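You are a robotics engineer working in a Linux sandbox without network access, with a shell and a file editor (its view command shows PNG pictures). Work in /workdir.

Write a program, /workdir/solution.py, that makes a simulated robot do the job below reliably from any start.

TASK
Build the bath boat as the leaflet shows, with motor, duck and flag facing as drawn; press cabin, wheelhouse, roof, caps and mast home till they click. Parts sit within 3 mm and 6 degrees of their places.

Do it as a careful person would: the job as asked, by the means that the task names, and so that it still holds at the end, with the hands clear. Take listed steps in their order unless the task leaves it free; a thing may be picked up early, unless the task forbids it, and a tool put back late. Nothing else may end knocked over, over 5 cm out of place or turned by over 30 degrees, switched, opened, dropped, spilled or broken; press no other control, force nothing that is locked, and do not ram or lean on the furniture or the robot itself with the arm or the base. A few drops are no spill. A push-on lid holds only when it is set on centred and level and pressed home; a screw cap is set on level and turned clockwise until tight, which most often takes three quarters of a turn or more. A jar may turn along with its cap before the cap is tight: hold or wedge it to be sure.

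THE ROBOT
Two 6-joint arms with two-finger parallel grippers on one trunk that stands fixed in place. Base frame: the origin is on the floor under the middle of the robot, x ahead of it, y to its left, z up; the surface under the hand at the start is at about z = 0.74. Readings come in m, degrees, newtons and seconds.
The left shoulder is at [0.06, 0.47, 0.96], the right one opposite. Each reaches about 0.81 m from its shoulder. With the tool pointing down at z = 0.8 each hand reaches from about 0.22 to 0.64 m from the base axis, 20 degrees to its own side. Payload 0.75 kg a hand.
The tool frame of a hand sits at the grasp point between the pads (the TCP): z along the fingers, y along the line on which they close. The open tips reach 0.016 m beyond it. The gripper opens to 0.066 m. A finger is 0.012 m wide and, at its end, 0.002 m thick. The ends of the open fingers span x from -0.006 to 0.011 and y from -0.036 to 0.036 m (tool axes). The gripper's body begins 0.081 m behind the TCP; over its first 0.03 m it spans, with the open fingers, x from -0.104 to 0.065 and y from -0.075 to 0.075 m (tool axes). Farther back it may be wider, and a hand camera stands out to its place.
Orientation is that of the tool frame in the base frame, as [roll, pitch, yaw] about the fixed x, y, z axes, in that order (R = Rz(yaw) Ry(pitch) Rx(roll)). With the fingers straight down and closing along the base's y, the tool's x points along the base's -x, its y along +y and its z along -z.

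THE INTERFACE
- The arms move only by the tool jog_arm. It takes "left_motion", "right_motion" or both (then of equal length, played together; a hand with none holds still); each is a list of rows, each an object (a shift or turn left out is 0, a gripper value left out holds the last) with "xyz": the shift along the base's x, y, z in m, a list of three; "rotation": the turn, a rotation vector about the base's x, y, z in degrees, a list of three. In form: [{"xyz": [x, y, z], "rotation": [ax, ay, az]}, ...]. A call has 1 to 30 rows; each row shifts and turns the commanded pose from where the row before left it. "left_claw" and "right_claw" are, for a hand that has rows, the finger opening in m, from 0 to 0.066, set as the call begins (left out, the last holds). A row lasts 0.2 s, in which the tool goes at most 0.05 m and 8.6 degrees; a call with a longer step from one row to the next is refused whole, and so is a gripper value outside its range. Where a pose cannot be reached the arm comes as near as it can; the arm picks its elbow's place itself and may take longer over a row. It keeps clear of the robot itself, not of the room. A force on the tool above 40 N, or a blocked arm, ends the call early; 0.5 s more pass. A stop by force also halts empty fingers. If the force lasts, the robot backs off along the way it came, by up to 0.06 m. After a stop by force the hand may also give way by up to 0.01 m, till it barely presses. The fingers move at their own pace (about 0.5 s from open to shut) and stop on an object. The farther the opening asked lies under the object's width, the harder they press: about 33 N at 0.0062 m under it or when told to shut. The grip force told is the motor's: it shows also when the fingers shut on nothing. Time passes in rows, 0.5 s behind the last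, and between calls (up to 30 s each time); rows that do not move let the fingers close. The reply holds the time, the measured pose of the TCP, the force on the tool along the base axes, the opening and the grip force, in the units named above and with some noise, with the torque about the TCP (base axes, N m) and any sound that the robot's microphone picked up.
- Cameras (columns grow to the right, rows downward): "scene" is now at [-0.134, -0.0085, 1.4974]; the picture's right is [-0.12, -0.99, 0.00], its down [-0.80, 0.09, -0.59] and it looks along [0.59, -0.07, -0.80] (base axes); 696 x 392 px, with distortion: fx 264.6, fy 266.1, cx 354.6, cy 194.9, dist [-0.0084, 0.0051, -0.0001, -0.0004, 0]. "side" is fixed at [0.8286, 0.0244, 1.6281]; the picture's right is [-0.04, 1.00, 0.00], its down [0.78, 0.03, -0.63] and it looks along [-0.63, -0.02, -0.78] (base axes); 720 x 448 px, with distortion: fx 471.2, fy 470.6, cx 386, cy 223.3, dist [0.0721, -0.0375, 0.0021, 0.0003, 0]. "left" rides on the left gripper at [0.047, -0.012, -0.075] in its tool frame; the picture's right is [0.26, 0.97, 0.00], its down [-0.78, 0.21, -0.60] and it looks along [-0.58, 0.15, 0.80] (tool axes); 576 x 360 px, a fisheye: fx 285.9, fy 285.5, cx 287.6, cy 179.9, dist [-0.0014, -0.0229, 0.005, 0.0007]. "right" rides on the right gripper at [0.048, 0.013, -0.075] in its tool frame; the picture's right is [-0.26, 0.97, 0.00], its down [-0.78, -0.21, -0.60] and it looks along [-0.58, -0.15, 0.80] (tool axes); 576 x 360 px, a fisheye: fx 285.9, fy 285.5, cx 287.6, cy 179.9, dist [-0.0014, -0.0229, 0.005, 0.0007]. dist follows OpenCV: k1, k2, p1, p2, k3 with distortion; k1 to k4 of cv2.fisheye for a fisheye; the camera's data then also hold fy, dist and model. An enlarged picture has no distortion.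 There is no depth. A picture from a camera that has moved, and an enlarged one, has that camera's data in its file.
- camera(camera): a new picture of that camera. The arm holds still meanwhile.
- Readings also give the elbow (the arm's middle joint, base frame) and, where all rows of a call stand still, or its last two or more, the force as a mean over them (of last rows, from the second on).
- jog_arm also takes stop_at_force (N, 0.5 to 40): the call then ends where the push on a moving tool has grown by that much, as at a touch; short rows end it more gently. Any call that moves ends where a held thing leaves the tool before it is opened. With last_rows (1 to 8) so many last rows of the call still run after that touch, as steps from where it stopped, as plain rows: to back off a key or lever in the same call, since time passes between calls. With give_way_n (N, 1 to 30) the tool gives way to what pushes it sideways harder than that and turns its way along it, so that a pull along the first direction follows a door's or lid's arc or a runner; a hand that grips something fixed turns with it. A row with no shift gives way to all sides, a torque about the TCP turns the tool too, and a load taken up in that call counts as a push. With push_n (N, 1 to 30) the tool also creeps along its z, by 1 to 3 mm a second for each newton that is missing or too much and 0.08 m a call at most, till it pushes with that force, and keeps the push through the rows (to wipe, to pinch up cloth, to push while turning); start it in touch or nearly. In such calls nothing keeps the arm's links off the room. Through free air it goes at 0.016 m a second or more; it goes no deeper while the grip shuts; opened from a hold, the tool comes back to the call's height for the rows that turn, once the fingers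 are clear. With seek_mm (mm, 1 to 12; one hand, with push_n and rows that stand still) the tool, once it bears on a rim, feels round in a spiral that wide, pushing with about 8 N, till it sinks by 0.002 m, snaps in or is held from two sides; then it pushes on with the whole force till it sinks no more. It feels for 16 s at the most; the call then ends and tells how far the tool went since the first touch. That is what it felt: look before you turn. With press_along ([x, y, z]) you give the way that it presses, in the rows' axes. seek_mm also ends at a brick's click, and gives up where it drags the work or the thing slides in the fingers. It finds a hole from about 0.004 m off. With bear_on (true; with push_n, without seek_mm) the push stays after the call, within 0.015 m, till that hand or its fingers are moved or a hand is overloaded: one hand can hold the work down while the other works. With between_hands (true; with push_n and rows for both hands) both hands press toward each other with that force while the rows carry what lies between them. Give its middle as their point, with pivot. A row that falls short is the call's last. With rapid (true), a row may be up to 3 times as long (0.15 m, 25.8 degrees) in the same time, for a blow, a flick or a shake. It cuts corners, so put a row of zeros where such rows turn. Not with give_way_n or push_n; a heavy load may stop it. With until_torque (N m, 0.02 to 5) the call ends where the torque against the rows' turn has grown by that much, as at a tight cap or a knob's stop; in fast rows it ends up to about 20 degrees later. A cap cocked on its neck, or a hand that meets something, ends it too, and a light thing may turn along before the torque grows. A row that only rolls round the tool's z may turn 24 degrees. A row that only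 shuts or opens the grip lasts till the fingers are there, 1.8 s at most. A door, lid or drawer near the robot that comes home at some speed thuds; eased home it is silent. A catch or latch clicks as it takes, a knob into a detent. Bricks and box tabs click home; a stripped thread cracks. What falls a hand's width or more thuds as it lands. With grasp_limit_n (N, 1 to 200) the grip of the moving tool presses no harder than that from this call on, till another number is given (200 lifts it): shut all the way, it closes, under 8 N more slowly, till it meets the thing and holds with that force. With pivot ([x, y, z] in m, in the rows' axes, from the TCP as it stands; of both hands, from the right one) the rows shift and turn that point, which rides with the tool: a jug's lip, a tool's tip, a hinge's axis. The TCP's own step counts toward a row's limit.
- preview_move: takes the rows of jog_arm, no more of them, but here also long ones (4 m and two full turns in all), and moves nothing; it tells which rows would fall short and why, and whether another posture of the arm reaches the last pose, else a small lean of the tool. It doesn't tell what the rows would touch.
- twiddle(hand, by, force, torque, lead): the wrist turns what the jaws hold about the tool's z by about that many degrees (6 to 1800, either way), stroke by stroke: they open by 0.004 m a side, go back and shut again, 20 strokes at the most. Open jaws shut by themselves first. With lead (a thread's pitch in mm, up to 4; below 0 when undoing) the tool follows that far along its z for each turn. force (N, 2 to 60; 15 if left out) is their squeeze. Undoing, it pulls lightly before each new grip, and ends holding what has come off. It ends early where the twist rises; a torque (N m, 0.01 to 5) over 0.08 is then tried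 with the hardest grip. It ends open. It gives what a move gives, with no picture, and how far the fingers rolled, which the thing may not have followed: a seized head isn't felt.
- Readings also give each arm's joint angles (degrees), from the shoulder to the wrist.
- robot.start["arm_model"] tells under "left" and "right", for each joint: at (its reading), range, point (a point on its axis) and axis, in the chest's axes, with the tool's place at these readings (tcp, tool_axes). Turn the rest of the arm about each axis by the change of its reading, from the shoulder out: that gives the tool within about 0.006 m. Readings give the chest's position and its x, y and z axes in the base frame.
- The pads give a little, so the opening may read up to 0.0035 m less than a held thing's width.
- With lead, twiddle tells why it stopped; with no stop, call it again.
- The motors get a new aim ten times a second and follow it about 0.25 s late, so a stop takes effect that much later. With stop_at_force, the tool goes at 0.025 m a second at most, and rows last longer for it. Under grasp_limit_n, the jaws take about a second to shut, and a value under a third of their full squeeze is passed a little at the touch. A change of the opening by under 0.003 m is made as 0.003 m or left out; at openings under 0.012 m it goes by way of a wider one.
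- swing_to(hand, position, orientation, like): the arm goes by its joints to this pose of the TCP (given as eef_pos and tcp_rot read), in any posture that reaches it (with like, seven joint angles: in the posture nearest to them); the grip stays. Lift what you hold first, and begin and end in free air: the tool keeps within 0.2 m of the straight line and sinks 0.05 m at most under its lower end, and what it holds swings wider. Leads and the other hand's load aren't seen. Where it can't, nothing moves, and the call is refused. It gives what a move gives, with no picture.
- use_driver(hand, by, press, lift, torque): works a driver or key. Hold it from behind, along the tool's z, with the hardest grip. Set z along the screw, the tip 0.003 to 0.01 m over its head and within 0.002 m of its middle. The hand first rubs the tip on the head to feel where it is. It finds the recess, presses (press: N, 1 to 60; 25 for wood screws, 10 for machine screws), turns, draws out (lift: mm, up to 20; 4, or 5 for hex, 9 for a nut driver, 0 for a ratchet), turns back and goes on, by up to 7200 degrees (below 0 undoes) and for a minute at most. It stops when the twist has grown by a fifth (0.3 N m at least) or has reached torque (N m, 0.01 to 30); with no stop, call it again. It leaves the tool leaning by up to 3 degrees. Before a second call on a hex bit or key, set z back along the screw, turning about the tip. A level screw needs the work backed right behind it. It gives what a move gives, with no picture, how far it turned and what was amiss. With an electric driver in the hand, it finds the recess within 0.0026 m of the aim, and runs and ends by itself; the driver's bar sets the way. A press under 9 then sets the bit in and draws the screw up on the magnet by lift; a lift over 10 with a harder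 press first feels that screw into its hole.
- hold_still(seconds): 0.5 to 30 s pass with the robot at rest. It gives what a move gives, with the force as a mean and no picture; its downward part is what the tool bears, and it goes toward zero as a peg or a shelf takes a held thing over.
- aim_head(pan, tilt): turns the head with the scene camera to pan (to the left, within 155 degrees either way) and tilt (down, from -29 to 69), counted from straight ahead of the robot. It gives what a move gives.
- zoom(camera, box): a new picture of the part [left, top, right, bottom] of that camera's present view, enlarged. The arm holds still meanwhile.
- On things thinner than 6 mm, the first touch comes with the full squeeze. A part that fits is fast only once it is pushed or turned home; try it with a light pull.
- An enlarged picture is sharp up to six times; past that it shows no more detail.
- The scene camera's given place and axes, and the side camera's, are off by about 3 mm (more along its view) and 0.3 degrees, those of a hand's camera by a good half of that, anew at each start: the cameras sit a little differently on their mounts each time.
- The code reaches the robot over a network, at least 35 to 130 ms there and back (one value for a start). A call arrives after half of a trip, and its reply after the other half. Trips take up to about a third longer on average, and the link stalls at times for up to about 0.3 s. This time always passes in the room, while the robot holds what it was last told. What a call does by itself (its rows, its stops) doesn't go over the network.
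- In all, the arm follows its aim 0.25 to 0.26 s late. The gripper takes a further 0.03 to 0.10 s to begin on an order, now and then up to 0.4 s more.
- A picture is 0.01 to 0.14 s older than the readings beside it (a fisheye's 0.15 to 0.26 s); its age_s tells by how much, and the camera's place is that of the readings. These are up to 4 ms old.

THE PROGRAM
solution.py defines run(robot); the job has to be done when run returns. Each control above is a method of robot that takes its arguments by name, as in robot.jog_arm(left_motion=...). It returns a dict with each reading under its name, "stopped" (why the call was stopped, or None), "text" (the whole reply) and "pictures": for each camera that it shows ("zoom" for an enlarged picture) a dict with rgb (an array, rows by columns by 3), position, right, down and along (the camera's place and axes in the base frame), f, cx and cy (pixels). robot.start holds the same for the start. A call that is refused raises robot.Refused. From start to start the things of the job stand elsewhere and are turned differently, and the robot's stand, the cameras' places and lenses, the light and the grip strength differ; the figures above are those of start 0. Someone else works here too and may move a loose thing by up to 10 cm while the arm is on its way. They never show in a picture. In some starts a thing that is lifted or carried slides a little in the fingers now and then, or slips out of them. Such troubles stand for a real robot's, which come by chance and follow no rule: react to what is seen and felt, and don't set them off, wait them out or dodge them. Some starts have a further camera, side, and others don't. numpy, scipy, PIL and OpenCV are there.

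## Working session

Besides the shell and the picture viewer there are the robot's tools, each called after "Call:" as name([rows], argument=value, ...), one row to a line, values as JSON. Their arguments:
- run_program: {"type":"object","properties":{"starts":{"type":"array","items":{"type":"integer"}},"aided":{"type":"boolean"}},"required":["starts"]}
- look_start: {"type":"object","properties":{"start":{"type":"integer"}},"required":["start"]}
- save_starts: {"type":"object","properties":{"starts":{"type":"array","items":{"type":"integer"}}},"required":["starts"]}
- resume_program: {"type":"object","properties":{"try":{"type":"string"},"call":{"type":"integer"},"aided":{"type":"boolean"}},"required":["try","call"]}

Start 0 reads:
time_s: 0.0
left_eef_pos: [0.3496, 0.2301, 1.0602]
left_tcp_rot: [179.6, -0.6, 179.9]
left_contact_force: [-1.1, 0.0, -0.7]
left_wrist_torque: [0.03, 0.0, -0.02]
left_width: 0.0659
left_finger_force: 0.1
left_joint angles: [39.6, 3.6, 0.0, 85.6, 0.1, 91.5, 39.5]
left_elbow: [0.1201, 0.42, 1.2561]
right_eef_pos: [0.2807, -0.0735, 1.0688]
right_tcp_rot: [-179.4, -0.2, 180.0]
right_contact_force: [0.3, 1.1, 0.0]
right_wrist_torque: [0.03, 0.02, -0.02]
right_width: 0.0659
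right_finger_force: 0.1
right_joint angles: [61.0, 20.3, 0.0, 60.6, -0.1, 99.8, 60.9]
right_elbow: [0.1371, -0.3303, 1.2209]
chest position: [-0.0001, 0.0001, 0.9601]
chest axes: [[1.0, -0.0002, 0.0], [0.0002, 1.0, 0.0], [0.0, 0.0, 1.0]]
head pan, tilt: [-6.7, 53.6]
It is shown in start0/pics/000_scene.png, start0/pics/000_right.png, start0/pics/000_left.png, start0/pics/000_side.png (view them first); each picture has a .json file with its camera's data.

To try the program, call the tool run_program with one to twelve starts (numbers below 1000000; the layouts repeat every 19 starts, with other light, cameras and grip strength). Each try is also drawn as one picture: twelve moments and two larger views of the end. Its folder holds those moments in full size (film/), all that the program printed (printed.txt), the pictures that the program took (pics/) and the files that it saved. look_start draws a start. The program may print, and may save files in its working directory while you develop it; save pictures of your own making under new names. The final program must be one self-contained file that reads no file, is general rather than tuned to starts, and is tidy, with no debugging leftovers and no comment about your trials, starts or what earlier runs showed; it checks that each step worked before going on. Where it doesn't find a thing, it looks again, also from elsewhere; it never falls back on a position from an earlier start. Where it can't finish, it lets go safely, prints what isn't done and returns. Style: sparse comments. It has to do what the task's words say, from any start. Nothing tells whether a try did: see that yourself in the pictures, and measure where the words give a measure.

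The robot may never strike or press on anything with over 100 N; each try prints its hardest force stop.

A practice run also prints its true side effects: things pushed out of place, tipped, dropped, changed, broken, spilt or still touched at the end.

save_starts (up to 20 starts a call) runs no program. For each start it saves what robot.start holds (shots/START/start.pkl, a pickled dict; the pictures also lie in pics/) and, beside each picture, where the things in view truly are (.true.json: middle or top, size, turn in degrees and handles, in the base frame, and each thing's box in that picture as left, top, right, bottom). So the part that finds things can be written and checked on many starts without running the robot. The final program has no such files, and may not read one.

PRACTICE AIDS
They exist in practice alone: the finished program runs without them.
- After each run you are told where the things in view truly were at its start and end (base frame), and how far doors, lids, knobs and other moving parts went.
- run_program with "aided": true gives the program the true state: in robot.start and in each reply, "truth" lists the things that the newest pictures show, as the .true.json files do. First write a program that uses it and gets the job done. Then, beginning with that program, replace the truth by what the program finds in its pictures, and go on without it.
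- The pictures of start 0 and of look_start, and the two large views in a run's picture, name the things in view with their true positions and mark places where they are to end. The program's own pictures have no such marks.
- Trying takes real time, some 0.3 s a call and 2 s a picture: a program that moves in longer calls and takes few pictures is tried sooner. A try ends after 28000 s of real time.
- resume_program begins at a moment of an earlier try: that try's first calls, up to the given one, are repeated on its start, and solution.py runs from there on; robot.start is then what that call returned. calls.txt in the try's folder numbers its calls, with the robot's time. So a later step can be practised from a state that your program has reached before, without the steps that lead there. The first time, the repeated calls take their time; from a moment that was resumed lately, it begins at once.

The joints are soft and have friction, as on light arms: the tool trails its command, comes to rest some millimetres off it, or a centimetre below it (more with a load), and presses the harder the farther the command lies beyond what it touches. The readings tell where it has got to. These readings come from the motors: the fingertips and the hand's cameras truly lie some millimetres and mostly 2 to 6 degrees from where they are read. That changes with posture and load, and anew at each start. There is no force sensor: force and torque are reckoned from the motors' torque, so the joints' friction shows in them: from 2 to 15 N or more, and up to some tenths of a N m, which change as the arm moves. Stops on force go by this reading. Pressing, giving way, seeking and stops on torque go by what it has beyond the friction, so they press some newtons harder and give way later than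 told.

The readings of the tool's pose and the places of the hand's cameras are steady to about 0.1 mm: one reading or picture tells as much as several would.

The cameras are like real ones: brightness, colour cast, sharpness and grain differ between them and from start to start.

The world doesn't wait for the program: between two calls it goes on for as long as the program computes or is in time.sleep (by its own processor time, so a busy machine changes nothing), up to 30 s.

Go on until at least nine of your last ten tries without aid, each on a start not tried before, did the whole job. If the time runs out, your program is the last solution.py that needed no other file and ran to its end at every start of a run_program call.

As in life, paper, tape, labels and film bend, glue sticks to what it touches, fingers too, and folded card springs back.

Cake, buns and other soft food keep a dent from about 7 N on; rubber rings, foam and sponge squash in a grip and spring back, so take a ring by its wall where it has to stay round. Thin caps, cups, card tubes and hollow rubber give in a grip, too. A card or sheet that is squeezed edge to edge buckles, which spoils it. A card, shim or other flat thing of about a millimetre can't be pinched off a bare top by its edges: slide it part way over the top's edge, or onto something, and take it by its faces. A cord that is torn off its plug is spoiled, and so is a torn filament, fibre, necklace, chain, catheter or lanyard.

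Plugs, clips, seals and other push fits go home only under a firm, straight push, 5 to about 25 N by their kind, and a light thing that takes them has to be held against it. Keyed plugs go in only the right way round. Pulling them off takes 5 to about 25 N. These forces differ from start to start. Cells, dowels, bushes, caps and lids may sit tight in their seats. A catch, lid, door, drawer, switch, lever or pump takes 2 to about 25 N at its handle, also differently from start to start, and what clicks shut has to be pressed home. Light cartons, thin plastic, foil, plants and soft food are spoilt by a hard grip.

```bash
cd /workdir; ls -laR . | head -50; cat start0/pics/*.json; nproc; free -g; python3 -c "import cv2, scipy, numpy; print(cv2.__version__, scipy.__version__, numpy.__version__)"; pip list 2>/dev/null
```

```text
.:
total 16
drwxr-xr-x  4 agent agent 4096 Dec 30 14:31 .
drwxr-xr-x 22 root  root  4096 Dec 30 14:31 ..
drwxr-xr-x  2 agent agent 4096 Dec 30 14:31 pics
drwxr-xr-x  3 agent agent 4096 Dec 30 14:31 start0

./pics:
total 8
drwxr-xr-x 2 agent agent 4096 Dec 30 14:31 .
drwxr-xr-x 4 agent agent 4096 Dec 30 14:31 ..

./start0:
total 12
drwxr-xr-x 3 agent agent 4096 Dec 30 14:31 .
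drwxr-xr-x 4 agent agent 4096 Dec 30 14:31 ..
drwxr-xr-x 2 agent agent 4096 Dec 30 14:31 pics

./start0/pics:
total 1592
drwxr-xr-x 2 agent agent   4096 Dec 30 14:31 .
drwxr-xr-x 3 agent agent   4096 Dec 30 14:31 ..
-rw-r--r-- 1 agent agent    271 Jan  1  1970 000_left.json
-rw-r--r-- 1 agent agent 330138 Jan  1  1970 000_left.png
-rw-r--r-- 1 agent agent    276 Jan  1  1970 000_right.json
-rw-r--r-- 1 agent agent 308432 Jan  1  1970 000_right.png
-rw-r--r-- 1 agent agent    279 Jan  1  1970 000_scene.json
-rw-r--r-- 1 agent agent 452572 Jan  1  1970 000_scene.png
-rw-r--r-- 1 agent agent    273 Jan  1  1970 000_side.json
-rw-r--r-- 1 agent agent 506701 Jan  1  1970 000_side.png
{"position": [0.302, 0.2163, 1.1367], "right": [-0.2541, 0.9671, 0.01], "down": [0.7812, 0.1991, 0.5917], "along": [0.5702, 0.1582, -0.8061], "f": 285.9, "cx": 287.6, "cy": 179.9, "fy": 285.5, "dist": [-0.0014, -0.0229, 0.005, 0.0007], "model": "fisheye", "age_s": 0.193}{"position": [0.2333, -0.0595, 1.1446], "right": [0.2568, 0.9664, -0.0091], "down": [0.7768, -0.2008, 0.597], "along": [0.5751, -0.1604, -0.8022], "f": 285.9, "cx": 287.6, "cy": 179.9, "fy": 285.5, "dist": [-0.0014, -0.0229, 0.005, 0.0007], "model": "fisheye", "age_s": 0.175}{"position": [-0.134, -0.0085, 1.4974], "right": [-0.117, -0.9931, 0.0], "down": [-0.7993, 0.0942, -0.5934], "along": [0.5894, -0.0694, -0.8049], "f": 264.6, "cx": 354.6, "cy": 194.9, "fy": 266.1, "dist": [-0.0084, 0.0051, -0.0001, -0.0004, 0], "model": "radial", "age_s": 0.046}{"position": [0.8286, 0.0244, 1.6281], "right": [-0.037, 0.9993, 0.0], "down": [0.7771, 0.0287, -0.6287], "along": [-0.6282, -0.0232, -0.7777], "f": 471.2, "cx": 386.0, "cy": 223.3, "fy": 470.6, "dist": [0.0721, -0.0375, 0.0021, 0.0003, 0], "model": "radial", "age_s": 0.1}2
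               total        used        free      shared  buff/cache   available
Mem:               3           0           3           0           0           3
Swap:              0           0           0
4.12.0 1.16.1 2.3.5
```

View /workdir/start0/pics/000_scene.png

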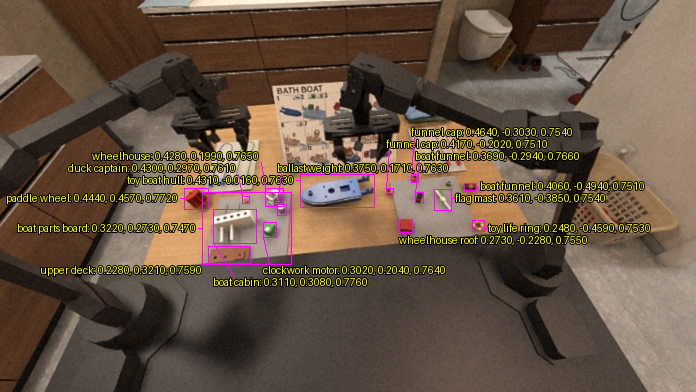

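View /workdir/start0/pics/000_right.png

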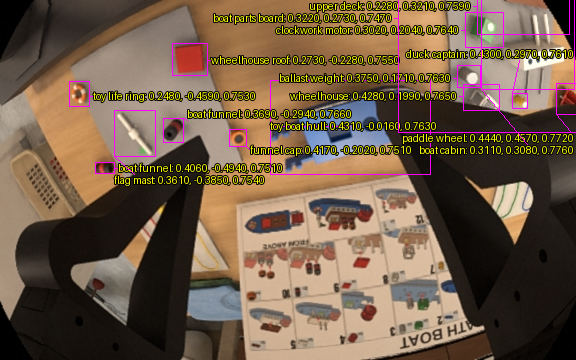

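View /workdir/start0/pics/000_left.png

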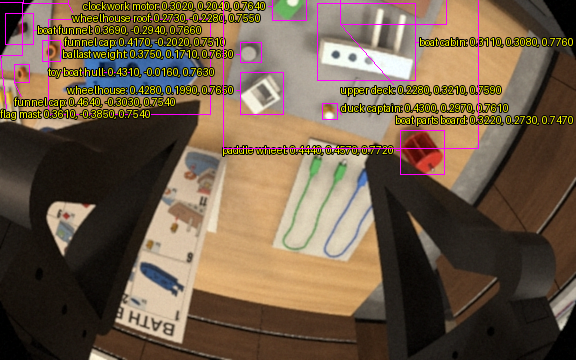

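View /workdir/start0/pics/000_side.png

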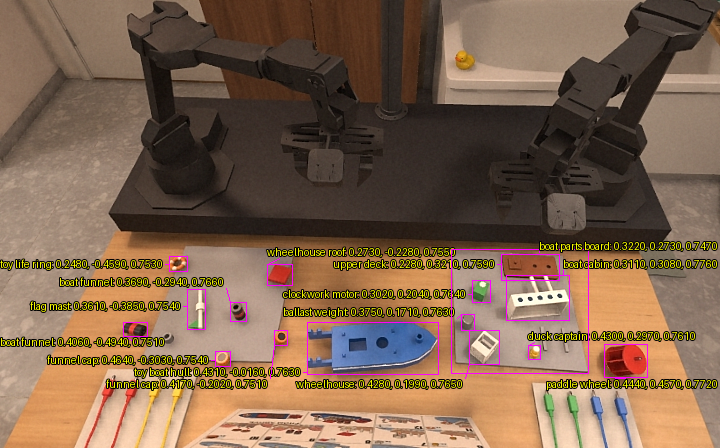

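Call:
save_starts(starts=[0,1,2,3,4,5,6,7,8,9,10,11,12,13,14,15,16,17,18])

```text
shots/0: start.pkl, pics/000_scene.true.json, pics/000_right.true.json, pics/000_left.true.json, pics/000_side.true.json
shots/1: start.pkl, pics/000_scene.true.json, pics/000_right.true.json, pics/000_left.true.json, pics/000_side.true.json
shots/2: start.pkl, pics/000_scene.true.json, pics/000_right.true.json, pics/000_left.true.json, pics/000_side.true.json
shots/3: start.pkl, pics/000_scene.true.json, pics/000_right.true.json, pics/000_left.true.json, pics/000_side.true.json
shots/4: start.pkl, pics/000_scene.true.json, pics/000_right.true.json, pics/000_left.true.json, pics/000_side.true.json
shots/5: start.pkl, pics/000_scene.true.json, pics/000_right.true.json, pics/000_left.true.json, pics/000_side.true.json
shots/6: start.pkl, pics/000_scene.true.json, pics/000_right.true.json, pics/000_left.true.json, pics/000_side.true.json
shots/7: start.pkl, pics/000_scene.true.json, pics/000_right.true.json, pics/000_left.true.json, pics/000_side.true.json
shots/8: start.pkl, pics/000_scene.true.json, pics/000_right.true.json, pics/000_left.true.json, pics/000_side.true.json
shots/9: start.pkl, pics/000_scene.true.json, pics/000_right.true.json, pics/000_left.true.json, pics/000_side.true.json
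shots/10: start.pkl, pics/000_scene.true.json, pics/000_right.true.json, pics/000_left.true.json, pics/000_side.true.json
shots/11: start.pkl, pics/000_scene.true.json, pics/000_right.true.json, pics/000_left.true.json, pics/000_side.true.json
shots/12: start.pkl, pics/000_scene.true.json, pics/000_right.true.json, pics/000_left.true.json, pics/000_side.true.json
shots/13: start.pkl, pics/000_scene.true.json, pics/000_right.true.json, pics/000_left.true.json, pics/000_side.true.json
shots/14: start.pkl, pics/000_scene.true.json, pics/000_right.true.json, pics/000_left.true.json, pics/000_side.true.json
shots/15: start.pkl, pics/000_scene.true.json, pics/000_right.true.json, pics/000_left.true.json, pics/000_side.true.json
shots/16: start.pkl, pics/000_scene.true.json, pics/000_right.true.json, pics/000_left.true.json, pics/000_side.true.json
shots/17: start.pkl, pics/000_scene.true.json, pics/000_right.true.json, pics/000_left.true.json, pics/000_side.true.json
shots/18: start.pkl, pics/000_scene.true.json, pics/000_right.true.json, pics/000_left.true.json, pics/000_side.true.json
```

```bash
cd /workdir; ls shots shots/0 shots/0/pics; cat shots/0/pics/000_scene.true.json | python3 -m json.tool | head -150
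```

```text
shots:
0
1
10
11
12
13
14
15
16
17
18
2
3
4
5
6
7
8
9

shots/0:
pics
start.pkl

shots/0/pics:
000_left.json
000_left.png
000_left.true.json
000_right.json
000_right.png
000_right.true.json
000_scene.json
000_scene.png
000_scene.true.json
000_side.json
000_side.png
000_side.true.json
{
    "time_s": 0.0,
    "things": [
        {
            "name": "toy boat hull",
            "centre": [
                0.431,
                -0.016,
                0.763
            ],
            "size": [
                0.251,
                0.084,
                0.046
            ],
            "yaw": 97.0,
            "tilt": 0,
            "foot_top_z": [
                0.74,
                0.786
            ],
            "box": [
                300,
                174,
                374,
                207
            ]
        },
        {
            "name": "ballast weight",
            "centre": [
                0.375,
                0.171,
                0.763
            ],
            "size": [
                0.022,
                0.022,
                0.03
            ],
            "yaw": -109.0,
            "tilt": 0,
            "foot_top_z": [
                0.748,
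                0.778
            ],
            "box": [
                277,
                204,
                286,
                215
            ]
        },
        {
            "name": "clockwork motor",
            "centre": [
                0.302,
                0.204,
                0.764
            ],
            "size": [
                0.032,
                0.024,
                0.032
            ],
            "yaw": -26.0,
            "tilt": 0,
            "foot_top_z": [
                0.748,
                0.78
            ],
            "box": [
                263,
                222,
                276,
                237
            ]
        },
        {
            "name": "paddle wheel",
            "centre": [
                0.444,
                0.457,
                0.772
            ],
            "size": [
                0.054,
                0.07,
                0.054
            ],
            "yaw": 146.0,
            "tilt": 118,
            "foot_top_z": [
                0.728,
                0.816
            ],
            "box": [
                184,
                188,
                208,
                209
            ]
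        },
        {
            "name": "upper deck",
            "centre": [
                0.228,
                0.321,
                0.759
            ],
            "size": [
                0.116,
                0.058,
                0.022
            ],
            "yaw": -91.0,
            "tilt": 0,
            "foot_top_z": [
                0.748,
                0.77
            ],
            "box": [
                208,
                246,
                250,
                263
            ]
        },
        {
            "name": "duck captain",
            "centre": [
                0.43,
                0.297,
                0.761
            ],
            "size": [
                0.02,
                0.017,
                0.027
            ],
            "yaw": 144.0,
            "tilt": 0,
            "foot_top_z": [
                0.748,
                0.775
            ],
            "box": [
                242,
                196,
                249,
```

```bash
cd /workdir; cat > showtrue.py <<'E'
import json,sys,glob,pickle
for s in range(19):
    T={}
    rows=[]
    seen=set()
    for f in sorted(glob.glob(f'shots/{s}/pics/*.true.json')):
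        d=json.load(open(f))
        for t in d['things']:
            k=(t['name'],tuple(t['centre']))
            if k in seen: continue
            seen.add(k); rows.append(t)
    print('---',s)
    for t in sorted(rows,key=lambda t:t['name']):
        ex={k:v for k,v in t.items() if k not in('name','centre','size','yaw','tilt','foot_top_z','box')}
        print(f"{t['name']:22s}",t['centre'],t['size'],t['yaw'],t['tilt'],t['foot_top_z'],ex if ex else '')
E
python3 showtrue.py | head -130
python3 - <<'E'
import pickle
d=pickle.load(open('/workdir/shots/0/start.pkl','rb'))
for k,v in d.items():
    if k=='pictures':
        for c,p in v.items(): print(c,{a:(b.shape if a=='rgb' else b) for a,b in p.items()})
    else: print(k,':',v)
E
```

```text
--- 0
ballast weight         [0.375, 0.171, 0.763] [0.022, 0.022, 0.03] -109.0 0 [0.748, 0.778] 
boat cabin             [0.311, 0.308, 0.776] [0.11, 0.056, 0.079] -81.0 90 [0.748, 0.804] 
boat funnel            [0.369, -0.294, 0.766] [0.021, 0.021, 0.036] -28.0 0 [0.748, 0.784] 
boat funnel            [0.406, -0.494, 0.751] [0.021, 0.021, 0.036] 168.0 90 [0.736, 0.765] 
boat parts board       [0.322, 0.273, 0.747] [0.25, 0.27, 0.014] -91.0 0 [0.74, 0.754] 
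clockwork motor        [0.302, 0.204, 0.764] [0.032, 0.024, 0.032] -26.0 0 [0.748, 0.78] 
duck captain           [0.43, 0.297, 0.761] [0.02, 0.017, 0.027] 144.0 0 [0.748, 0.775] 
flag mast              [0.361, -0.385, 0.754] [0.037, 0.017, 0.092] 106.0 90 [0.742, 0.766] 
funnel cap             [0.417, -0.202, 0.751] [0.024, 0.024, 0.013] -83.0 26 [0.739, 0.763] 
funnel cap             [0.464, -0.303, 0.754] [0.024, 0.024, 0.013] 78.0 0 [0.748, 0.761] 
paddle wheel           [0.444, 0.457, 0.772] [0.054, 0.07, 0.054] 146.0 118 [0.728, 0.816] 
toy boat hull          [0.431, -0.016, 0.763] [0.251, 0.084, 0.046] 97.0 0 [0.74, 0.786] 
toy life ring          [0.248, -0.459, 0.753] [0.036, 0.036, 0.01] 162.0 0 [0.748, 0.758] 
upper deck             [0.228, 0.321, 0.759] [0.116, 0.058, 0.022] -91.0 0 [0.748, 0.77] 
wheelhouse             [0.428, 0.199, 0.765] [0.034, 0.034, 0.042] -44.0 90 [0.748, 0.782] 
wheelhouse roof        [0.273, -0.228, 0.755] [0.04, 0.04, 0.015] 166.0 0 [0.748, 0.763] 
--- 1
ballast weight         [0.445, 0.139, 0.751] [0.022, 0.022, 0.03] 173.0 90 [0.736, 0.766] 
boat cabin             [0.418, 0.338, 0.787] [0.11, 0.056, 0.079] -97.0 0 [0.748, 0.827] 
boat funnel            [0.423, -0.225, 0.766] [0.021, 0.021, 0.036] -108.0 0 [0.748, 0.784] 
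boat funnel            [0.531, -0.359, 0.766] [0.021, 0.021, 0.036] 65.0 0 [0.748, 0.784] 
boat parts board       [0.418, 0.293, 0.747] [0.25, 0.27, 0.014] -97.0 0 [0.74, 0.754] 
clockwork motor        [0.562, 0.182, 0.752] [0.032, 0.024, 0.032] 64.0 90 [0.74, 0.764] 
duck captain           [0.451, 0.22, 0.761] [0.02, 0.017, 0.027] 68.0 0 [0.748, 0.775] 
flag mast              [0.46, -0.339, 0.754] [0.037, 0.017, 0.092] 117.0 90 [0.742, 0.766] 
funnel cap             [0.508, -0.304, 0.754] [0.024, 0.024, 0.013] 3.0 0 [0.748, 0.761] 
funnel cap             [0.565, -0.416, 0.752] [0.024, 0.024, 0.013] 109.0 30 [0.739, 0.765] 
paddle wheel           [0.53, 0.287, 0.775] [0.054, 0.07, 0.054] 56.0 0 [0.748, 0.802] 
toy boat hull          [0.501, -0.048, 0.763] [0.251, 0.084, 0.046] 120.0 0 [0.74, 0.786] 
toy life ring          [0.357, -0.217, 0.75] [0.036, 0.036, 0.01] -98.0 18 [0.739, 0.762] 
upper deck             [0.329, 0.348, 0.759] [0.116, 0.058, 0.022] -97.0 0 [0.748, 0.77] 
wheelhouse             [0.334, 0.179, 0.765] [0.034, 0.034, 0.042] -86.0 90 [0.748, 0.782] 
wheelhouse roof        [0.448, -0.451, 0.755] [0.04, 0.04, 0.015] -137.0 0 [0.748, 0.763] 
--- 2
ballast weight         [0.464, 0.109, 0.763] [0.022, 0.022, 0.03] -50.0 0 [0.748, 0.778] 
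boat cabin             [0.341, 0.354, 0.776] [0.11, 0.056, 0.079] -93.0 91 [0.739, 0.812] 
boat funnel            [0.469, -0.484, 0.766] [0.021, 0.021, 0.036] 63.0 0 [0.748, 0.784] 
boat funnel            [0.441, -0.347, 0.766] [0.021, 0.021, 0.036] 78.0 0 [0.748, 0.784] 
boat parts board       [0.363, 0.226, 0.747] [0.25, 0.27, 0.014] -87.0 0 [0.74, 0.754] 
clockwork motor        [0.5, 0.354, 0.761] [0.032, 0.024, 0.032] 138.0 22 [0.739, 0.784] 
duck captain           [0.414, 0.236, 0.761] [0.02, 0.017, 0.027] 103.0 0 [0.748, 0.775] 
flag mast              [0.413, -0.484, 0.751] [0.037, 0.017, 0.092] -24.0 90 [0.734, 0.768] 
funnel cap             [0.341, -0.451, 0.754] [0.024, 0.024, 0.013] -139.0 0 [0.748, 0.761] 
funnel cap             [0.406, -0.401, 0.754] [0.024, 0.024, 0.013] 112.0 0 [0.748, 0.761] 
paddle wheel           [0.362, 0.223, 0.775] [0.054, 0.07, 0.054] -175.0 0 [0.748, 0.802] 
toy boat hull          [0.435, -0.126, 0.763] [0.251, 0.084, 0.046] 162.0 0 [0.74, 0.786] 
toy life ring          [0.313, -0.368, 0.753] [0.036, 0.036, 0.01] -164.0 0 [0.748, 0.758] 
upper deck             [0.265, 0.265, 0.759] [0.116, 0.058, 0.022] -87.0 0 [0.748, 0.77] 
wheelhouse             [0.343, 0.134, 0.765] [0.034, 0.034, 0.042] 25.0 90 [0.748, 0.782] 
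wheelhouse roof        [0.321, -0.305, 0.755] [0.04, 0.04, 0.015] -72.0 0 [0.748, 0.763] 
--- 3
ballast weight         [0.394, 0.329, 0.763] [0.022, 0.022, 0.03] -93.0 0 [0.748, 0.778] 
boat cabin             [0.376, 0.443, 0.776] [0.11, 0.056, 0.079] -89.0 90 [0.748, 0.804] 
boat funnel            [0.397, -0.345, 0.766] [0.021, 0.021, 0.036] -21.0 0 [0.748, 0.784] 
boat funnel            [0.409, -0.151, 0.758] [0.021, 0.021, 0.036] 2.0 0 [0.74, 0.776] 
boat trim board        [0.372, -0.293, 0.752] [0.25, 0.27, 0.024] -91.0 0 [0.74, 0.764] 
clockwork motor        [0.461, 0.479, 0.756] [0.032, 0.024, 0.032] -90.0 90 [0.74, 0.772] 
duck captain           [0.398, 0.267, 0.761] [0.02, 0.017, 0.027] -80.0 0 [0.748, 0.775] 
flag mast              [0.511, -0.33, 0.76] [0.037, 0.017, 0.092] 103.0 95 [0.741, 0.778] 
funnel cap             [0.321, -0.206, 0.754] [0.024, 0.024, 0.013] -12.0 0 [0.748, 0.761] 
funnel cap             [0.436, -0.417, 0.754] [0.024, 0.024, 0.013] -89.0 0 [0.748, 0.761] 
paddle wheel           [0.478, 0.307, 0.775] [0.054, 0.07, 0.054] -129.0 0 [0.748, 0.802] 
toy boat hull          [0.471, 0.05, 0.763] [0.251, 0.084, 0.046] -104.0 0 [0.74, 0.786] 
toy life ring          [0.365, -0.395, 0.753] [0.036, 0.036, 0.01] -68.0 0 [0.748, 0.758] 
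upper deck             [0.285, 0.37, 0.759] [0.116, 0.058, 0.022] -90.0 0 [0.748, 0.77] 
wheelhouse             [0.32, 0.195, 0.764] [0.034, 0.034, 0.042] -90.0 79 [0.74, 0.788] 
wheelhouse roof        [0.481, -0.214, 0.755] [0.04, 0.04, 0.015] 126.0 0 [0.748, 0.763] 
--- 4
ballast weight         [0.427, 0.162, 0.763] [0.022, 0.022, 0.03] -115.0 0 [0.748, 0.778] 
boat cabin             [0.358, 0.297, 0.787] [0.11, 0.056, 0.079] -87.0 0 [0.748, 0.827] 
boat funnel            [0.323, -0.233, 0.751] [0.021, 0.021, 0.036] -179.0 90 [0.736, 0.765] 
boat funnel            [0.384, -0.275, 0.766] [0.021, 0.021, 0.036] -170.0 0 [0.748, 0.784] 
boat trim board        [0.38, -0.385, 0.752] [0.25, 0.27, 0.024] -90.0 0 [0.74, 0.764] 
clockwork motor        [0.498, 0.199, 0.764] [0.032, 0.024, 0.032] 126.0 0 [0.748, 0.78] 
duck captain           [0.473, 0.154, 0.761] [0.02, 0.017, 0.027] 3.0 0 [0.748, 0.775] 
flag mast              [0.433, -0.256, 0.748] [0.037, 0.017, 0.092] 53.0 83 [0.731, 0.765] 
funnel cap             [0.5, -0.299, 0.754] [0.024, 0.024, 0.013] -89.0 0 [0.748, 0.761] 
funnel cap             [0.375, -0.488, 0.754] [0.024, 0.024, 0.013] -50.0 0 [0.748, 0.761] 
paddle wheel           [0.338, 0.185, 0.775] [0.054, 0.07, 0.054] 180.0 0 [0.748, 0.802] 
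toy boat hull          [0.423, -0.094, 0.763] [0.251, 0.084, 0.046] -150.0 0 [0.74, 0.786] 
toy life ring          [0.369, -0.426, 0.753] [0.036, 0.036, 0.01] 175.0 0 [0.748, 0.758] 
upper deck             [0.268, 0.293, 0.759] [0.116, 0.058, 0.022] -87.0 0 [0.748, 0.77] 
wheelhouse             [0.454, 0.268, 0.765] [0.034, 0.034, 0.042] -18.0 90 [0.748, 0.782] 
wheelhouse roof        [0.312, -0.501, 0.755] [0.04, 0.04, 0.015] 32.0 0 [0.748, 0.763] 
--- 5
ballast weight         [0.55, 0.243, 0.763] [0.022, 0.022, 0.03] 125.0 0 [0.748, 0.778] 
boat cabin             [0.419, 0.362, 0.787] [0.11, 0.056, 0.079] -87.0 0 [0.748, 0.827] 
boat funnel            [0.407, -0.23, 0.766] [0.021, 0.021, 0.036] -81.0 0 [0.748, 0.784] 
boat funnel            [0.339, -0.392, 0.766] [0.021, 0.021, 0.036] 166.0 0 [0.748, 0.784] 
boat parts board       [0.426, 0.317, 0.747] [0.25, 0.27, 0.014] -87.0 0 [0.74, 0.754] 
clockwork motor        [0.515, 0.163, 0.752] [0.032, 0.024, 0.032] 169.0 90 [0.74, 0.764] 
duck captain           [0.607, 0.184, 0.749] [0.02, 0.017, 0.027] -69.0 82 [0.738, 0.761] 
flag mast              [0.556, -0.426, 0.748] [0.037, 0.017, 0.092] -67.0 97 [0.731, 0.765] 
funnel cap             [0.524, -0.302, 0.754] [0.024, 0.024, 0.013] -164.0 0 [0.748, 0.761] 
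funnel cap             [0.466, -0.397, 0.754] [0.024, 0.024, 0.013] 42.0 0 [0.748, 0.761] 
paddle wheel           [0.498, 0.392, 0.775] [0.054, 0.07, 0.054] -87.0 2 [0.747, 0.803] 
toy boat hull          [0.452, 0.015, 0.763] [0.251, 0.084, 0.046] -126.0 0 [0.74, 0.786] 
toy life ring          [0.405, -0.397, 0.753] [0.036, 0.036, 0.01] -124.0 0 [0.748, 0.758] 
upper deck             [0.329, 0.358, 0.759] [0.116, 0.058, 0.022] -87.0 0 [0.748, 0.77] 
wheelhouse             [0.352, 0.259, 0.765] [0.034, 0.034, 0.042] -21.0 90 [0.748, 0.782] 
wheelhouse roof        [0.347, -0.332, 0.755] [0.04, 0.04, 0.015] 116.0 0 [0.748, 0.763] 
--- 6
ballast weight         [0.462, 0.299, 0.763] [0.022, 0.022, 0.03] -173.0 0 [0.748, 0.778] 
boat cabin             [0.37, 0.389, 0.787] [0.11, 0.056, 0.079] -97.0 0 [0.748, 0.827] 
boat funnel            [0.377, -0.35, 0.766] [0.021, 0.021, 0.036] 126.0 0 [0.748, 0.784] 
boat funnel            [0.296, -0.181, 0.766] [0.021, 0.021, 0.036] -175.0 0 [0.748, 0.784] 
boat parts board       [0.37, 0.344, 0.747] [0.25, 0.27, 0.014] -97.0 0 [0.74, 0.754] 
clockwork motor        [0.525, 0.245, 0.756] [0.032, 0.024, 0.032] 2.0 90 [0.74, 0.772] 
duck captain           [0.354, 0.299, 0.761] [0.02, 0.017, 0.027] -156.0 0 [0.748, 0.775] 
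flag mast              [0.49, -0.399, 0.754] [0.037, 0.017, 0.092] -100.0 90 [0.742, 0.766] 
funnel cap             [0.362, -0.408, 0.754] [0.024, 0.024, 0.013] -63.0 0 [0.748, 0.761] 
funnel cap             [0.292, -0.374, 0.754] [0.024, 0.024, 0.013] -90.0 0 [0.748, 0.761] 
paddle wheel           [0.452, 0.406, 0.775] [0.054, 0.07, 0.054] -97.0 2 [0.747, 0.803] 
toy boat hull          [0.406, 0.029, 0.763] [0.251, 0.084, 0.046] 105.0 0 [0.74, 0.786] 
toy life ring          [0.432, -0.355, 0.753] [0.036, 0.036, 0.01] 101.0 0 [0.748, 0.758] 
upper deck             [0.281, 0.4, 0.759] [0.116, 0.058, 0.022] -97.0 0 [0.748, 0.77] 
wheelhouse             [0.296, 0.277, 0.765] [0.034, 0.034, 0.042] -138.0 90 [0.748, 0.782] 
wheelhouse roof        [0.388, -0.179, 0.755] [0.04, 0.04, 0.015] 154.0 0 [0.748, 0.763] 
--- 7
ballast weight         [0.413, 0.235, 0.763] [0.022, 0.022, 0.03] 163.0 0 [0.748, 0.778] 
boat cabin             [0.307, 0.366, 0.787] [0.11, 0.056, 0.079] -94.0 0 [0.748, 0.827] 
boat funnel            [0.366, -0.202, 0.766] [0.021, 0.021, 0.036] 39.0 0 [0.748, 0.784] 
boat funnel            [0.432, -0.234, 0.766] [0.021, 0.021, 0.036] -59.0 0 [0.748, 0.784] 
boat parts board       [0.309, 0.321, 0.747] [0.25, 0.27, 0.014] -94.0 0 [0.74, 0.754] 
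clockwork motor        [0.259, 0.169, 0.752] [0.032, 0.024, 0.032] 165.0 90 [0.74, 0.764] 
duck captain           [0.27, 0.243, 0.761] [0.02, 0.017, 0.027] -67.0 0 [0.748, 0.775] 
flag mast              [0.29, -0.401, 0.746] [0.037, 0.017, 0.092] -80.0 90 [0.734, 0.758] 
funnel cap             [0.423, -0.358, 0.754] [0.024, 0.024, 0.013] 18.0 0 [0.748, 0.761] 
funnel cap             [0.411, -0.304, 0.754] [0.024, 0.024, 0.013] 172.0 0 [0.748, 0.761] 
stopped : None
text : time_s: 0.0
left_eef_pos: [0.3496, 0.2301, 1.0602]
left_tcp_rot: [179.6, -0.6, 179.9]
left_contact_force: [-1.1, 0.0, -0.7]
left_wrist_torque: [0.03, 0.0, -0.02]
left_width: 0.0659
left_finger_force: 0.1
left_joint angles: [39.6, 3.6, 0.0, 85.6, 0.1, 91.5, 39.5]
left_elbow: [0.1201, 0.42, 1.2561]
right_eef_pos: [0.2807, -0.0735, 1.0688]
right_tcp_rot: [-179.4, -0.2, 180.0]
right_contact_force: [0.3, 1.1, 0.0]
right_wrist_torque: [0.03, 0.02, -0.02]
right_width: 0.0659
right_finger_force: 0.1
right_joint angles: [61.0, 20.3, 0.0, 60.6, -0.1, 99.8, 60.9]
right_elbow: [0.1371, -0.3303, 1.2209]
chest position: [-0.0001, 0.0001, 0.9601]
chest axes: [[1.0, -0.0002, 0.0], [0.0002, 1.0, 0.0], [0.0, 0.0, 1.0]]
head pan, tilt: [-6.7, 53.6]
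time_s : 0.0
left_eef_pos : [0.3496, 0.2301, 1.0602]
left_tcp_rot : [179.6, -0.6, 179.9]
left_contact_force : [-1.1, 0.0, -0.7]
left_wrist_torque : [0.03, 0.0, -0.02]
left_width : 0.0659
left_finger_force : 0.1
left_joint angles : [39.6, 3.6, 0.0, 85.6, 0.1, 91.5, 39.5]
left_elbow : [0.1201, 0.42, 1.2561]
right_eef_pos : [0.2807, -0.0735, 1.0688]
right_tcp_rot : [-179.4, -0.2, 180.0]
right_contact_force : [0.3, 1.1, 0.0]
right_wrist_torque : [0.03, 0.02, -0.02]
right_width : 0.0659
right_finger_force : 0.1
right_joint angles : [61.0, 20.3, 0.0, 60.6, -0.1, 99.8, 60.9]
right_elbow : [0.1371, -0.3303, 1.2209]
chest position : [-0.0001, 0.0001, 0.9601]
chest axes : [[1.0, -0.0002, 0.0], [0.0002, 1.0, 0.0], [0.0, 0.0, 1.0]]
head pan, tilt : [-6.7, 53.6]
scene {'position': array([-0.134 , -0.0085,  1.4974]), 'right': array([-0.117 , -0.9931,  0.    ]), 'down': array([-0.7993,  0.0942, -0.5934]), 'along': array([ 0.5894, -0.0694, -0.8049]), 'f': 264.6, 'cx': 354.6, 'cy': 194.9, 'fy': 266.1, 'dist': array([-0.0084,  0.0051, -0.0001, -0.0004,  0.    ]), 'model': 'radial', 'age_s': 0.046, 'rgb': (392, 696, 3)}
right {'position': array([ 0.2333, -0.0595,  1.1446]), 'right': array([ 0.2568,  0.9664, -0.0091]), 'down': array([ 0.7768, -0.2008,  0.597 ]), 'along': array([ 0.5751, -0.1604, -0.8022]), 'f': 285.9, 'cx': 287.6, 'cy': 179.9, 'fy': 285.5, 'dist': array([-0.0014, -0.0229,  0.005 ,  0.0007]), 'model': 'fisheye', 'age_s': 0.175, 'rgb': (360, 576, 3)}
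left {'position': array([0.302 , 0.2163, 1.1367]), 'right': array([-0.2541,  0.9671,  0.01  ]), 'down': array([0.7812, 0.1991, 0.5917]), 'along': array([ 0.5702,  0.1582, -0.8061]), 'f': 285.9, 'cx': 287.6, 'cy': 179.9, 'fy': 285.5, 'dist': array([-0.0014, -0.0229,  0.005 ,  0.0007]), 'model': 'fisheye', 'age_s': 0.193, 'rgb': (360, 576, 3)}
side {'position': array([0.8286, 0.0244, 1.6281]), 'right': array([-0.037 ,  0.9993,  0.    ]), 'down': array([ 0.7771,  0.0287, -0.6287]), 'along': array([-0.6282, -0.0232, -0.7777]), 'f': 471.2, 'cx': 386.0, 'cy': 223.3, 'fy': 470.6, 'dist': array([ 0.0721, -0.0375,  0.0021,  0.0003,  0.    ]), 'model': 'radial', 'age_s': 0.1, 'rgb': (448, 720, 3)}
arm_model : {'left': {'at': [39.6, 3.6, 0.0, 85.58, 0.09, 91.53, 39.48], 'range': [[-175.0, 175.0], [-104.0, 70.0], [0.0, 0.0], [2.0, 178.0], [-175.0, 175.0], [-105.0, 126.0], [-175.0, 175.0]], 'point': [[0.06, 0.47, -0.048], [0.06, 0.47, 0.0], [0.06, 0.47, 0.0], [0.1203, 0.4201, 0.2957], [0.2744, 0.2926, 0.2985], [0.3515, 0.2289, 0.2999], [0.3503, 0.2296, 0.1952]], 'axis': [[0.0, 0.0, -1.0], [0.6374, 0.7705, 0.0], [0.0, 0.0, 0.0], [0.6374, 0.7705, 0.0], [-0.7704, 0.6374, -0.0143], [0.6374, 0.7705, -0.0016], [0.0106, -0.0067, 0.9999]], 'slides': [False, False, False, False, False, False, False], 'tcp': [0.3494, 0.2302, 0.1002], 'tool_axes': [[-1.0, 0.0013, 0.0098], [0.0013, 1.0, 0.0067], [-0.0098, 0.0067, -0.9999]]}, 'right': {'at': [60.96, 20.27, 0.0, 60.6, -0.07, 99.77, 60.92], 'range': [[-175.0, 175.0], [-104.0, 70.0], [0.0, 0.0], [2.0, 178.0], [-175.0, 175.0], [-105.0, 126.0], [-175.0, 175.0]], 'point': [[0.06, -0.47, -0.0481], [0.06, -0.47, 0.0], [0.06, -0.47, 0.0], [0.1376, -0.3303, 0.2608], [0.2334, -0.1577, 0.2926], [0.2813, -0.0714, 0.3084], [0.2809, -0.0724, 0.2037]], 'axis': [[0.0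, 0.0, 1.0], [-0.8743, 0.4854, 0.0], [0.0, 0.0, 0.0], [-0.8743, 0.4854, 0.0], [0.4793, 0.8632, 0.1588], [-0.8742, 0.4856, -0.0012], [-0.0043, -0.0102, -0.9999]], 'slides': [False, False, False, False, False, False, False], 'tcp': [0.2806, -0.0734, 0.1087], 'tool_axes': [[-1.0, 0.0003, 0.0035], [0.0002, 0.9999, -0.0102], [-0.0035, -0.0102, -0.9999]]}}Traceback (most recent call last):
  File "/workdir/showtrue.py", line 15, in <module>
    print(f"{t['name']:22s}",t['centre'],t['size'],t['yaw'],t['tilt'],t['foot_top_z'],ex if ex else '')
    ~~~~~^^^^^^^^^^^^^^^^^^^^^^^^^^^^^^^^^^^^^^^^^^^^^^^^^^^^^^^^^^^^^^^^^^^^^^^^^^^^^^^^^^^^^^^^^^^^^^
BrokenPipeError: [Errno 32] Broken pipe
```

```bash
cd /workdir; cat > solution.py <<'E'
import numpy as np
from PIL import Image
def run(robot):
    def z(cam,box,name):
        r=robot.zoom(camera=cam,box=box)
        p=r['pictures']['zoom']
        print(name,{k:(v.shape if k=='rgb' else v) for k,v in p.items()})
        Image.fromarray(p['rgb']).save(name+'.png')
    r=robot.jog_arm(right_motion=[{'xyz':[0,-0.04,0.01]}]*8,left_motion=[{'xyz':[0,0.03,0.01]}]*8)
    print(r['text']); print(r.keys(), r['pictures'].keys())
    z('scene',[265,75,425,175],'leaf')
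    z('scene',[265,75,345,130],'leaf1')
    z('scene',[340,75,420,130],'leaf2')
    z('scene',[265,120,345,175],'leaf3')
    z('scene',[340,120,420,175],'leaf4')
    z('scene',[290,160,390,220],'hull')
    z('scene',[180,170,310,270],'boardl')
    z('scene',[375,160,505,250],'boardr')
    z('side',[300,310,450,390],'shull')
    z('side',[450,240,660,390],'sboardl')
    z('side',[110,240,310,380],'sboardr')
E
```

```text
(no output)
```

Call:
run_program(starts=[0])

```text
start 0: the program ran to its end; ended at 5 s after 12 calls; force stops 0; side effects: none; picture: runs/002_start0/film.png
truly, at the start (base frame, m): toy boat hull middle [0.431, -0.016, 0.763], turned 97.0 degrees; ballast weight middle [0.375, 0.171, 0.763], turned -109.0 degrees; clockwork motor middle [0.302, 0.204, 0.764], turned -26.0 degrees; paddle wheel middle [0.444, 0.457, 0.772], turned 146.0 degrees; upper deck middle [0.228, 0.321, 0.759], turned -91.0 degrees; duck captain middle [0.43, 0.297, 0.761], turned 144.0 degrees; boat funnel middle [0.369, -0.294, 0.766], turned -28.0 degrees; boat funnel middle [0.406, -0.494, 0.751], turned 168.0 degrees; toy life ring middle [0.248, -0.459, 0.753], turned 162.0 degrees; boat cabin middle [0.311, 0.308, 0.776], turned -81.0 degrees; wheelhouse middle [0.428, 0.199, 0.765], turned -44.0 degrees; wheelhouse roof middle [0.273, -0.228, 0.755], turned 166.0 degrees; funnel cap middle [0.417, -0.202, 0.751], turned -83.0 degrees; funnel cap middle [0.464, -0.303, 0.754], turned 78.0 degrees; flag mast middle [0.361, -0.385, 0.754], turned 106.0 degrees; boat parts board middle [0.322, 0.273, 0.747], turned -91.0 degrees
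truly, at the end (base frame, m): toy boat hull middle [0.431, -0.016, 0.763], turned 97.0 degrees; ballast weight middle [0.375, 0.171, 0.763], turned -109.0 degrees; clockwork motor middle [0.302, 0.204, 0.764], turned -26.0 degrees; paddle wheel middle [0.444, 0.457, 0.772], turned 146.0 degrees; upper deck middle [0.228, 0.321, 0.759], turned -91.0 degrees; duck captain middle [0.43, 0.297, 0.761], turned 144.0 degrees; boat funnel middle [0.369, -0.294, 0.766], turned -28.0 degrees; boat funnel middle [0.406, -0.494, 0.751], turned 168.0 degrees; toy life ring middle [0.248, -0.459, 0.753], turned 162.0 degrees; boat cabin middle [0.311, 0.308, 0.776], turned -81.0 degrees; wheelhouse middle [0.428, 0.199, 0.765], turned -44.0 degrees; wheelhouse roof middle [0.273, -0.228, 0.755], turned 166.0 degrees; funnel cap middle [0.417, -0.202, 0.751], turned -83.0 degrees; funnel cap middle [0.464, -0.303, 0.754], turned 78.0 degrees; flag mast middle [0.361, -0.385, 0.754], turned 106.0 degrees; boat trim board middle [0.33, -0.335, 0.752], turned -90.0 degrees
ay([ 0.5894, -0.0693, -0.8049]), 'f': 1878.2, 'cx': 700.4, 'cy': 847.8, 'age_s': 0.044, 'rgb': (390, 696, 3)}
leaf2 {'position': array([-0.134 , -0.0086,  1.4974]), 'right': array([-0.1168, -0.9932,  0.    ]), 'down': array([-0.7994,  0.094 , -0.5934]), 'along': array([ 0.5894, -0.0693, -0.8049]), 'f': 1878.2, 'cx': 167.0, 'cy': 847.8, 'age_s': 0.041, 'rgb': (390, 696, 3)}
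leaf3 {'position': array([-0.134 , -0.0086,  1.4974]), 'right': array([-0.1168, -0.9932,  0.    ]), 'down': array([-0.7994,  0.094 , -0.5934]), 'along': array([ 0.5894, -0.0693, -0.8049]), 'f': 1883.8, 'cx': 701.4, 'cy': 530.4, 'age_s': 0.038, 'rgb': (390, 696, 3)}
leaf4 {'position': array([-0.134 , -0.0086,  1.4974]), 'right': array([-0.1168, -0.9932,  0.    ]), 'down': array([-0.7994,  0.094 , -0.5934]), 'along': array([ 0.5894, -0.0693, -0.8049]), 'f': 1883.8, 'cx': 166.8, 'cy': 530.4, 'age_s': 0.025, 'rgb': (390, 696, 3)}
hull {'position': array([-0.134 , -0.0086,  1.4974]), 'right': array([-0.1168, -0.9932,  0.    ]), 'down': array([-0.7994,  0.094 , -0.5934]), 'along': array([ 0.5894, -0.0693, -0.8049]), 'f': 1726.8, 'cx': 443.1, 'cy': 226.6, 'age_s': 0.035, 'rgb': (390, 696, 3)}
boardl {'position': array([-0.134 , -0.0086,  1.4974]), 'right': array([-0.1168, -0.9932,  0.    ]), 'down': array([-0.7994,  0.094 , -0.5934]), 'along': array([ 0.5894, -0.0693, -0.8049]), 'f': 1034.4, 'cx': 777.1, 'cy': 96.8, 'age_s': 0.032, 'rgb': (390, 696, 3)}
boardr {'position': array([-0.134 , -0.0086,  1.4974]), 'right': array([-0.1168, -0.9932,  0.    ]), 'down': array([-0.7994,  0.094 , -0.5934]), 'along': array([ 0.5894, -0.0693, -0.8049]), 'f': 1148.1, 'cx': -23.6, 'cy': 151.0, 'age_s': 0.039, 'rgb': (390, 696, 3)}
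shull {'position': array([0.8286, 0.0244, 1.6281]), 'right': array([-0.037 ,  0.9993,  0.    ]), 'down': array([ 0.7771,  0.0287, -0.6287]), 'along': array([-0.6282, -0.0232, -0.7777]), 'f': 2271.9, 'cx': 412.6, 'cy': -381.2, 'age_s': 0.089, 'rgb': (450, 720, 3)}
sboardl {'position': array([0.8286, 0.0244, 1.6281]), 'right': array([-0.037 ,  0.9993,  0.    ]), 'down': array([ 0.7771,  0.0287, -0.6287]), 'along': array([-0.6282, -0.0232, -0.7777]), 'f': 1423.9, 'cx': -141.6, 'cy': -48.7, 'age_s': 0.113, 'rgb': (450, 720, 3)}
sboardr {'position': array([0.8286, 0.0244, 1.6281]), 'right': array([-0.037 ,  0.9993,  0.    ]), 'down': array([ 0.7771,  0.0287, -0.6287]), 'along': array([-0.6282, -0.0232, -0.7777]), 'f': 1524.2, 'cx': 919.5, 'cy': -52.1, 'age_s': 0.06, 'rgb': (450, 720, 3)}
```

```bash
cd /workdir; ls -R runs/002_start0; cat runs/002_start0/calls.txt; head -40 runs/002_start0/printed.txt
```

```text
runs/002_start0:
boardl.png
boardr.png
calls.txt
film
film.png
hull.png
leaf.png
leaf1.png
leaf2.png
leaf3.png
leaf4.png
pics
printed.txt
sboardl.png
sboardr.png
shull.png
solution.py

runs/002_start0/film:
00_0s.png
01_0s.png
02_0s.png
03_0s.png
04_0s.png
05_0s.png
06_5s.png
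07_5s.png
08_5s.png
09_5s.png
10_5s.png
11_5s.png

runs/002_start0/pics:
000_left.json
000_left.png
000_right.json
000_right.png
000_scene.json
000_scene.png
000_side.json
000_side.png
002_zoom.json
002_zoom.png
003_zoom.json
003_zoom.png
004_zoom.json
004_zoom.png
005_zoom.json
005_zoom.png
006_zoom.json
006_zoom.png
007_zoom.json
007_zoom.png
008_zoom.json
008_zoom.png
009_zoom.json
009_zoom.png
010_zoom.json
010_zoom.png
011_zoom.json
011_zoom.png
012_zoom.json
012_zoom.png
1 2.2 s jog_arm
2 2.3 s zoom
3 2.5 s zoom
4 2.7 s zoom
5 2.9 s zoom
6 3.1 s zoom
7 3.4 s zoom
8 3.6 s zoom
9 3.8 s zoom
10 4.0 s zoom
11 4.3 s zoom
12 4.6 s zoom
time_s: 2.2
left_eef_pos: [0.3512, 0.4681, 1.1364]
left_tcp_rot: [-179.9, -1.8, 179.9]
left_contact_force: [-0.1, -1.2, -6.0]
left_wrist_torque: [0.05, -0.21, 0.01]
left_width: 0.0659
left_finger_force: 0.1
left_joint angles: [0.3, -10.1, 0.0, 86.6, 0.1, 105.4, 0.2]
left_elbow: [0.066, 0.4699, 1.266]
right_eef_pos: [0.2854, -0.3933, 1.1522]
right_tcp_rot: [-179.9, -0.4, -179.9]
right_contact_force: [8.0, 1.8, 6.0]
right_wrist_torque: [0.01, -0.27, -0.07]
right_width: 0.0659
right_finger_force: 0.2
right_joint angles: [18.8, -20.0, 0.0, 92.6, 0.0, 107.8, 18.7]
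right_elbow: [0.0161, -0.485, 1.262]
left joints allow a turn about the tool's z of: [170.0, -170.0]
right joints allow a turn about the tool's z of: [150.0, -190.0]
chest position: [-0.0001, 0.0001, 0.9601]
chest axes: [[1.0, 0.0, 0.0], [0.0, 1.0, 0.0], [0.0, 0.0, 1.0]]
head pan, tilt: [-6.7, 53.6]
dict_keys(['stopped', 'text', 'time_s', 'left_eef_pos', 'left_tcp_rot', 'left_contact_force', 'left_wrist_torque', 'left_width', 'left_finger_force', 'left_joint angles', 'left_elbow', 'right_eef_pos', 'right_tcp_rot', 'right_contact_force', 'right_wrist_torque', 'right_width', 'right_finger_force', 'right_joint angles', 'right_elbow', "left joints allow a turn about the tool's z of", "right joints allow a turn about the tool's z of", 'chest position', 'chest axes', 'head pan, tilt', 'pictures']) dict_keys([])
leaf {'position': array([-0.134 , -0.0086,  1.4974]), 'right': array([-0.1168, -0.9932,  0.    ]), 'down': array([-0.7994,  0.094 , -0.5934]), 'along': array([ 0.5894, -0.0693, -0.8049]), 'f': 1034.4, 'cx': 385.3, 'cy': 466.8, 'age_s': 0.043, 'rgb': (390, 696, 3)}
leaf1 {'position': array([-0.134 , -0.0086,  1.4974]), 'right': array([-0.1168, -0.9932,  0.    ]), 'down': array([-0.7994,  0.094 , -0.5934]), 'along': array([ 0.5894, -0.0693, -0.8049]), 'f': 1878.2, 'cx': 700.4, 'cy': 847.8, 'age_s': 0.044, 'rgb': (390, 696, 3)}
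leaf2 {'position': array([-0.134 , -0.0086,  1.4974]), 'right': array([-0.1168, -0.9932,  0.    ]), 'down': array([-0.7994,  0.094 , -0.5934]), 'along': array([ 0.5894, -0.0693, -0.8049]), 'f': 1878.2, 'cx': 167.0, 'cy': 847.8, 'age_s': 0.041, 'rgb': (390, 696, 3)}
leaf3 {'position': array([-0.134 , -0.0086,  1.4974]), 'right': array([-0.1168, -0.9932,  0.    ]), 'down': array([-0.7994,  0.094 , -0.5934]), 'along': array([ 0.5894, -0.0693, -0.8049]), 'f': 1883.8, 'cx': 701.4, 'cy': 530.4, 'age_s': 0.038, 'rgb': (390, 696, 3)}
leaf4 {'position': array([-0.134 , -0.0086,  1.4974]), 'right': array([-0.1168, -0.9932,  0.    ]), 'down': array([-0.7994,  0.094 , -0.5934]), 'along': array([ 0.5894, -0.0693, -0.8049]), 'f': 1883.8, 'cx': 166.8, 'cy': 530.4, 'age_s': 0.025, 'rgb': (390, 696, 3)}
hull {'position': array([-0.134 , -0.0086,  1.4974]), 'right': array([-0.1168, -0.9932,  0.    ]), 'down': array([-0.7994,  0.094 , -0.5934]), 'along': array([ 0.5894, -0.0693, -0.8049]), 'f': 1726.8, 'cx': 443.1, 'cy': 226.6, 'age_s': 0.035, 'rgb': (390, 696, 3)}
boardl {'position': array([-0.134 , -0.0086,  1.4974]), 'right': array([-0.1168, -0.9932,  0.    ]), 'down': array([-0.7994,  0.094 , -0.5934]), 'along': array([ 0.5894, -0.0693, -0.8049]), 'f': 1034.4, 'cx': 777.1, 'cy': 96.8, 'age_s': 0.032, 'rgb': (390, 696, 3)}
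boardr {'position': array([-0.134 , -0.0086,  1.4974]), 'right': array([-0.1168, -0.9932,  0.    ]), 'down': array([-0.7994,  0.094 , -0.5934]), 'along': array([ 0.5894, -0.0693, -0.8049]), 'f': 1148.1, 'cx': -23.6, 'cy': 151.0, 'age_s': 0.039, 'rgb': (390, 696, 3)}
shull {'position': array([0.8286, 0.0244, 1.6281]), 'right': array([-0.037 ,  0.9993,  0.    ]), 'down': array([ 0.7771,  0.0287, -0.6287]), 'along': array([-0.6282, -0.0232, -0.7777]), 'f': 2271.9, 'cx': 412.6, 'cy': -381.2, 'age_s': 0.089, 'rgb': (450, 720, 3)}
sboardl {'position': array([0.8286, 0.0244, 1.6281]), 'right': array([-0.037 ,  0.9993,  0.    ]), 'down': array([ 0.7771,  0.0287, -0.6287]), 'along': array([-0.6282, -0.0232, -0.7777]), 'f': 1423.9, 'cx': -141.6, 'cy': -48.7, 'age_s': 0.113, 'rgb': (450, 720, 3)}
sboardr {'position': array([0.8286, 0.0244, 1.6281]), 'right': array([-0.037 ,  0.9993,  0.    ]), 'down': array([ 0.7771,  0.0287, -0.6287]), 'along': array([-0.6282, -0.0232, -0.7777]), 'f': 1524.2, 'cx': 919.5, 'cy': -52.1, 'age_s': 0.06, 'rgb': (450, 720, 3)}
```

```bash
cd /workdir; cat > mont.py <<'E'
import sys
from PIL import Image
def mont(files,out,cols=2,scale=1.0):
    ims=[Image.open(f).convert('RGB') if isinstance(f,str) else Image.fromarray(f) for f in files]
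    ims=[i.resize((int(i.width*scale),int(i.height*scale)),Image.LANCZOS) if scale!=1 else i for i in ims]
    w=max(i.width for i in ims);h=max(i.height for i in ims)
    rows=(len(ims)+cols-1)//cols
    M=Image.new('RGB',(w*cols,h*rows))
    for k,i in enumerate(ims): M.paste(i,((k%cols)*w,(k//cols)*h))
    M.save(out)
if __name__=='__main__':
    mont(sys.argv[4:],sys.argv[1],int(sys.argv[2]),float(sys.argv[3]))
E
cd runs/002_start0; python3 ../../mont.py /tmp/a.png 2 1 leaf1.png leaf2.png leaf3.png leaf4.png;  python3 ../../mont.py /tmp/b.png 2 1 hull.png shull.png boardl.png sboardl.png boardr.png sboardr.png
```

```text
(no output)
```

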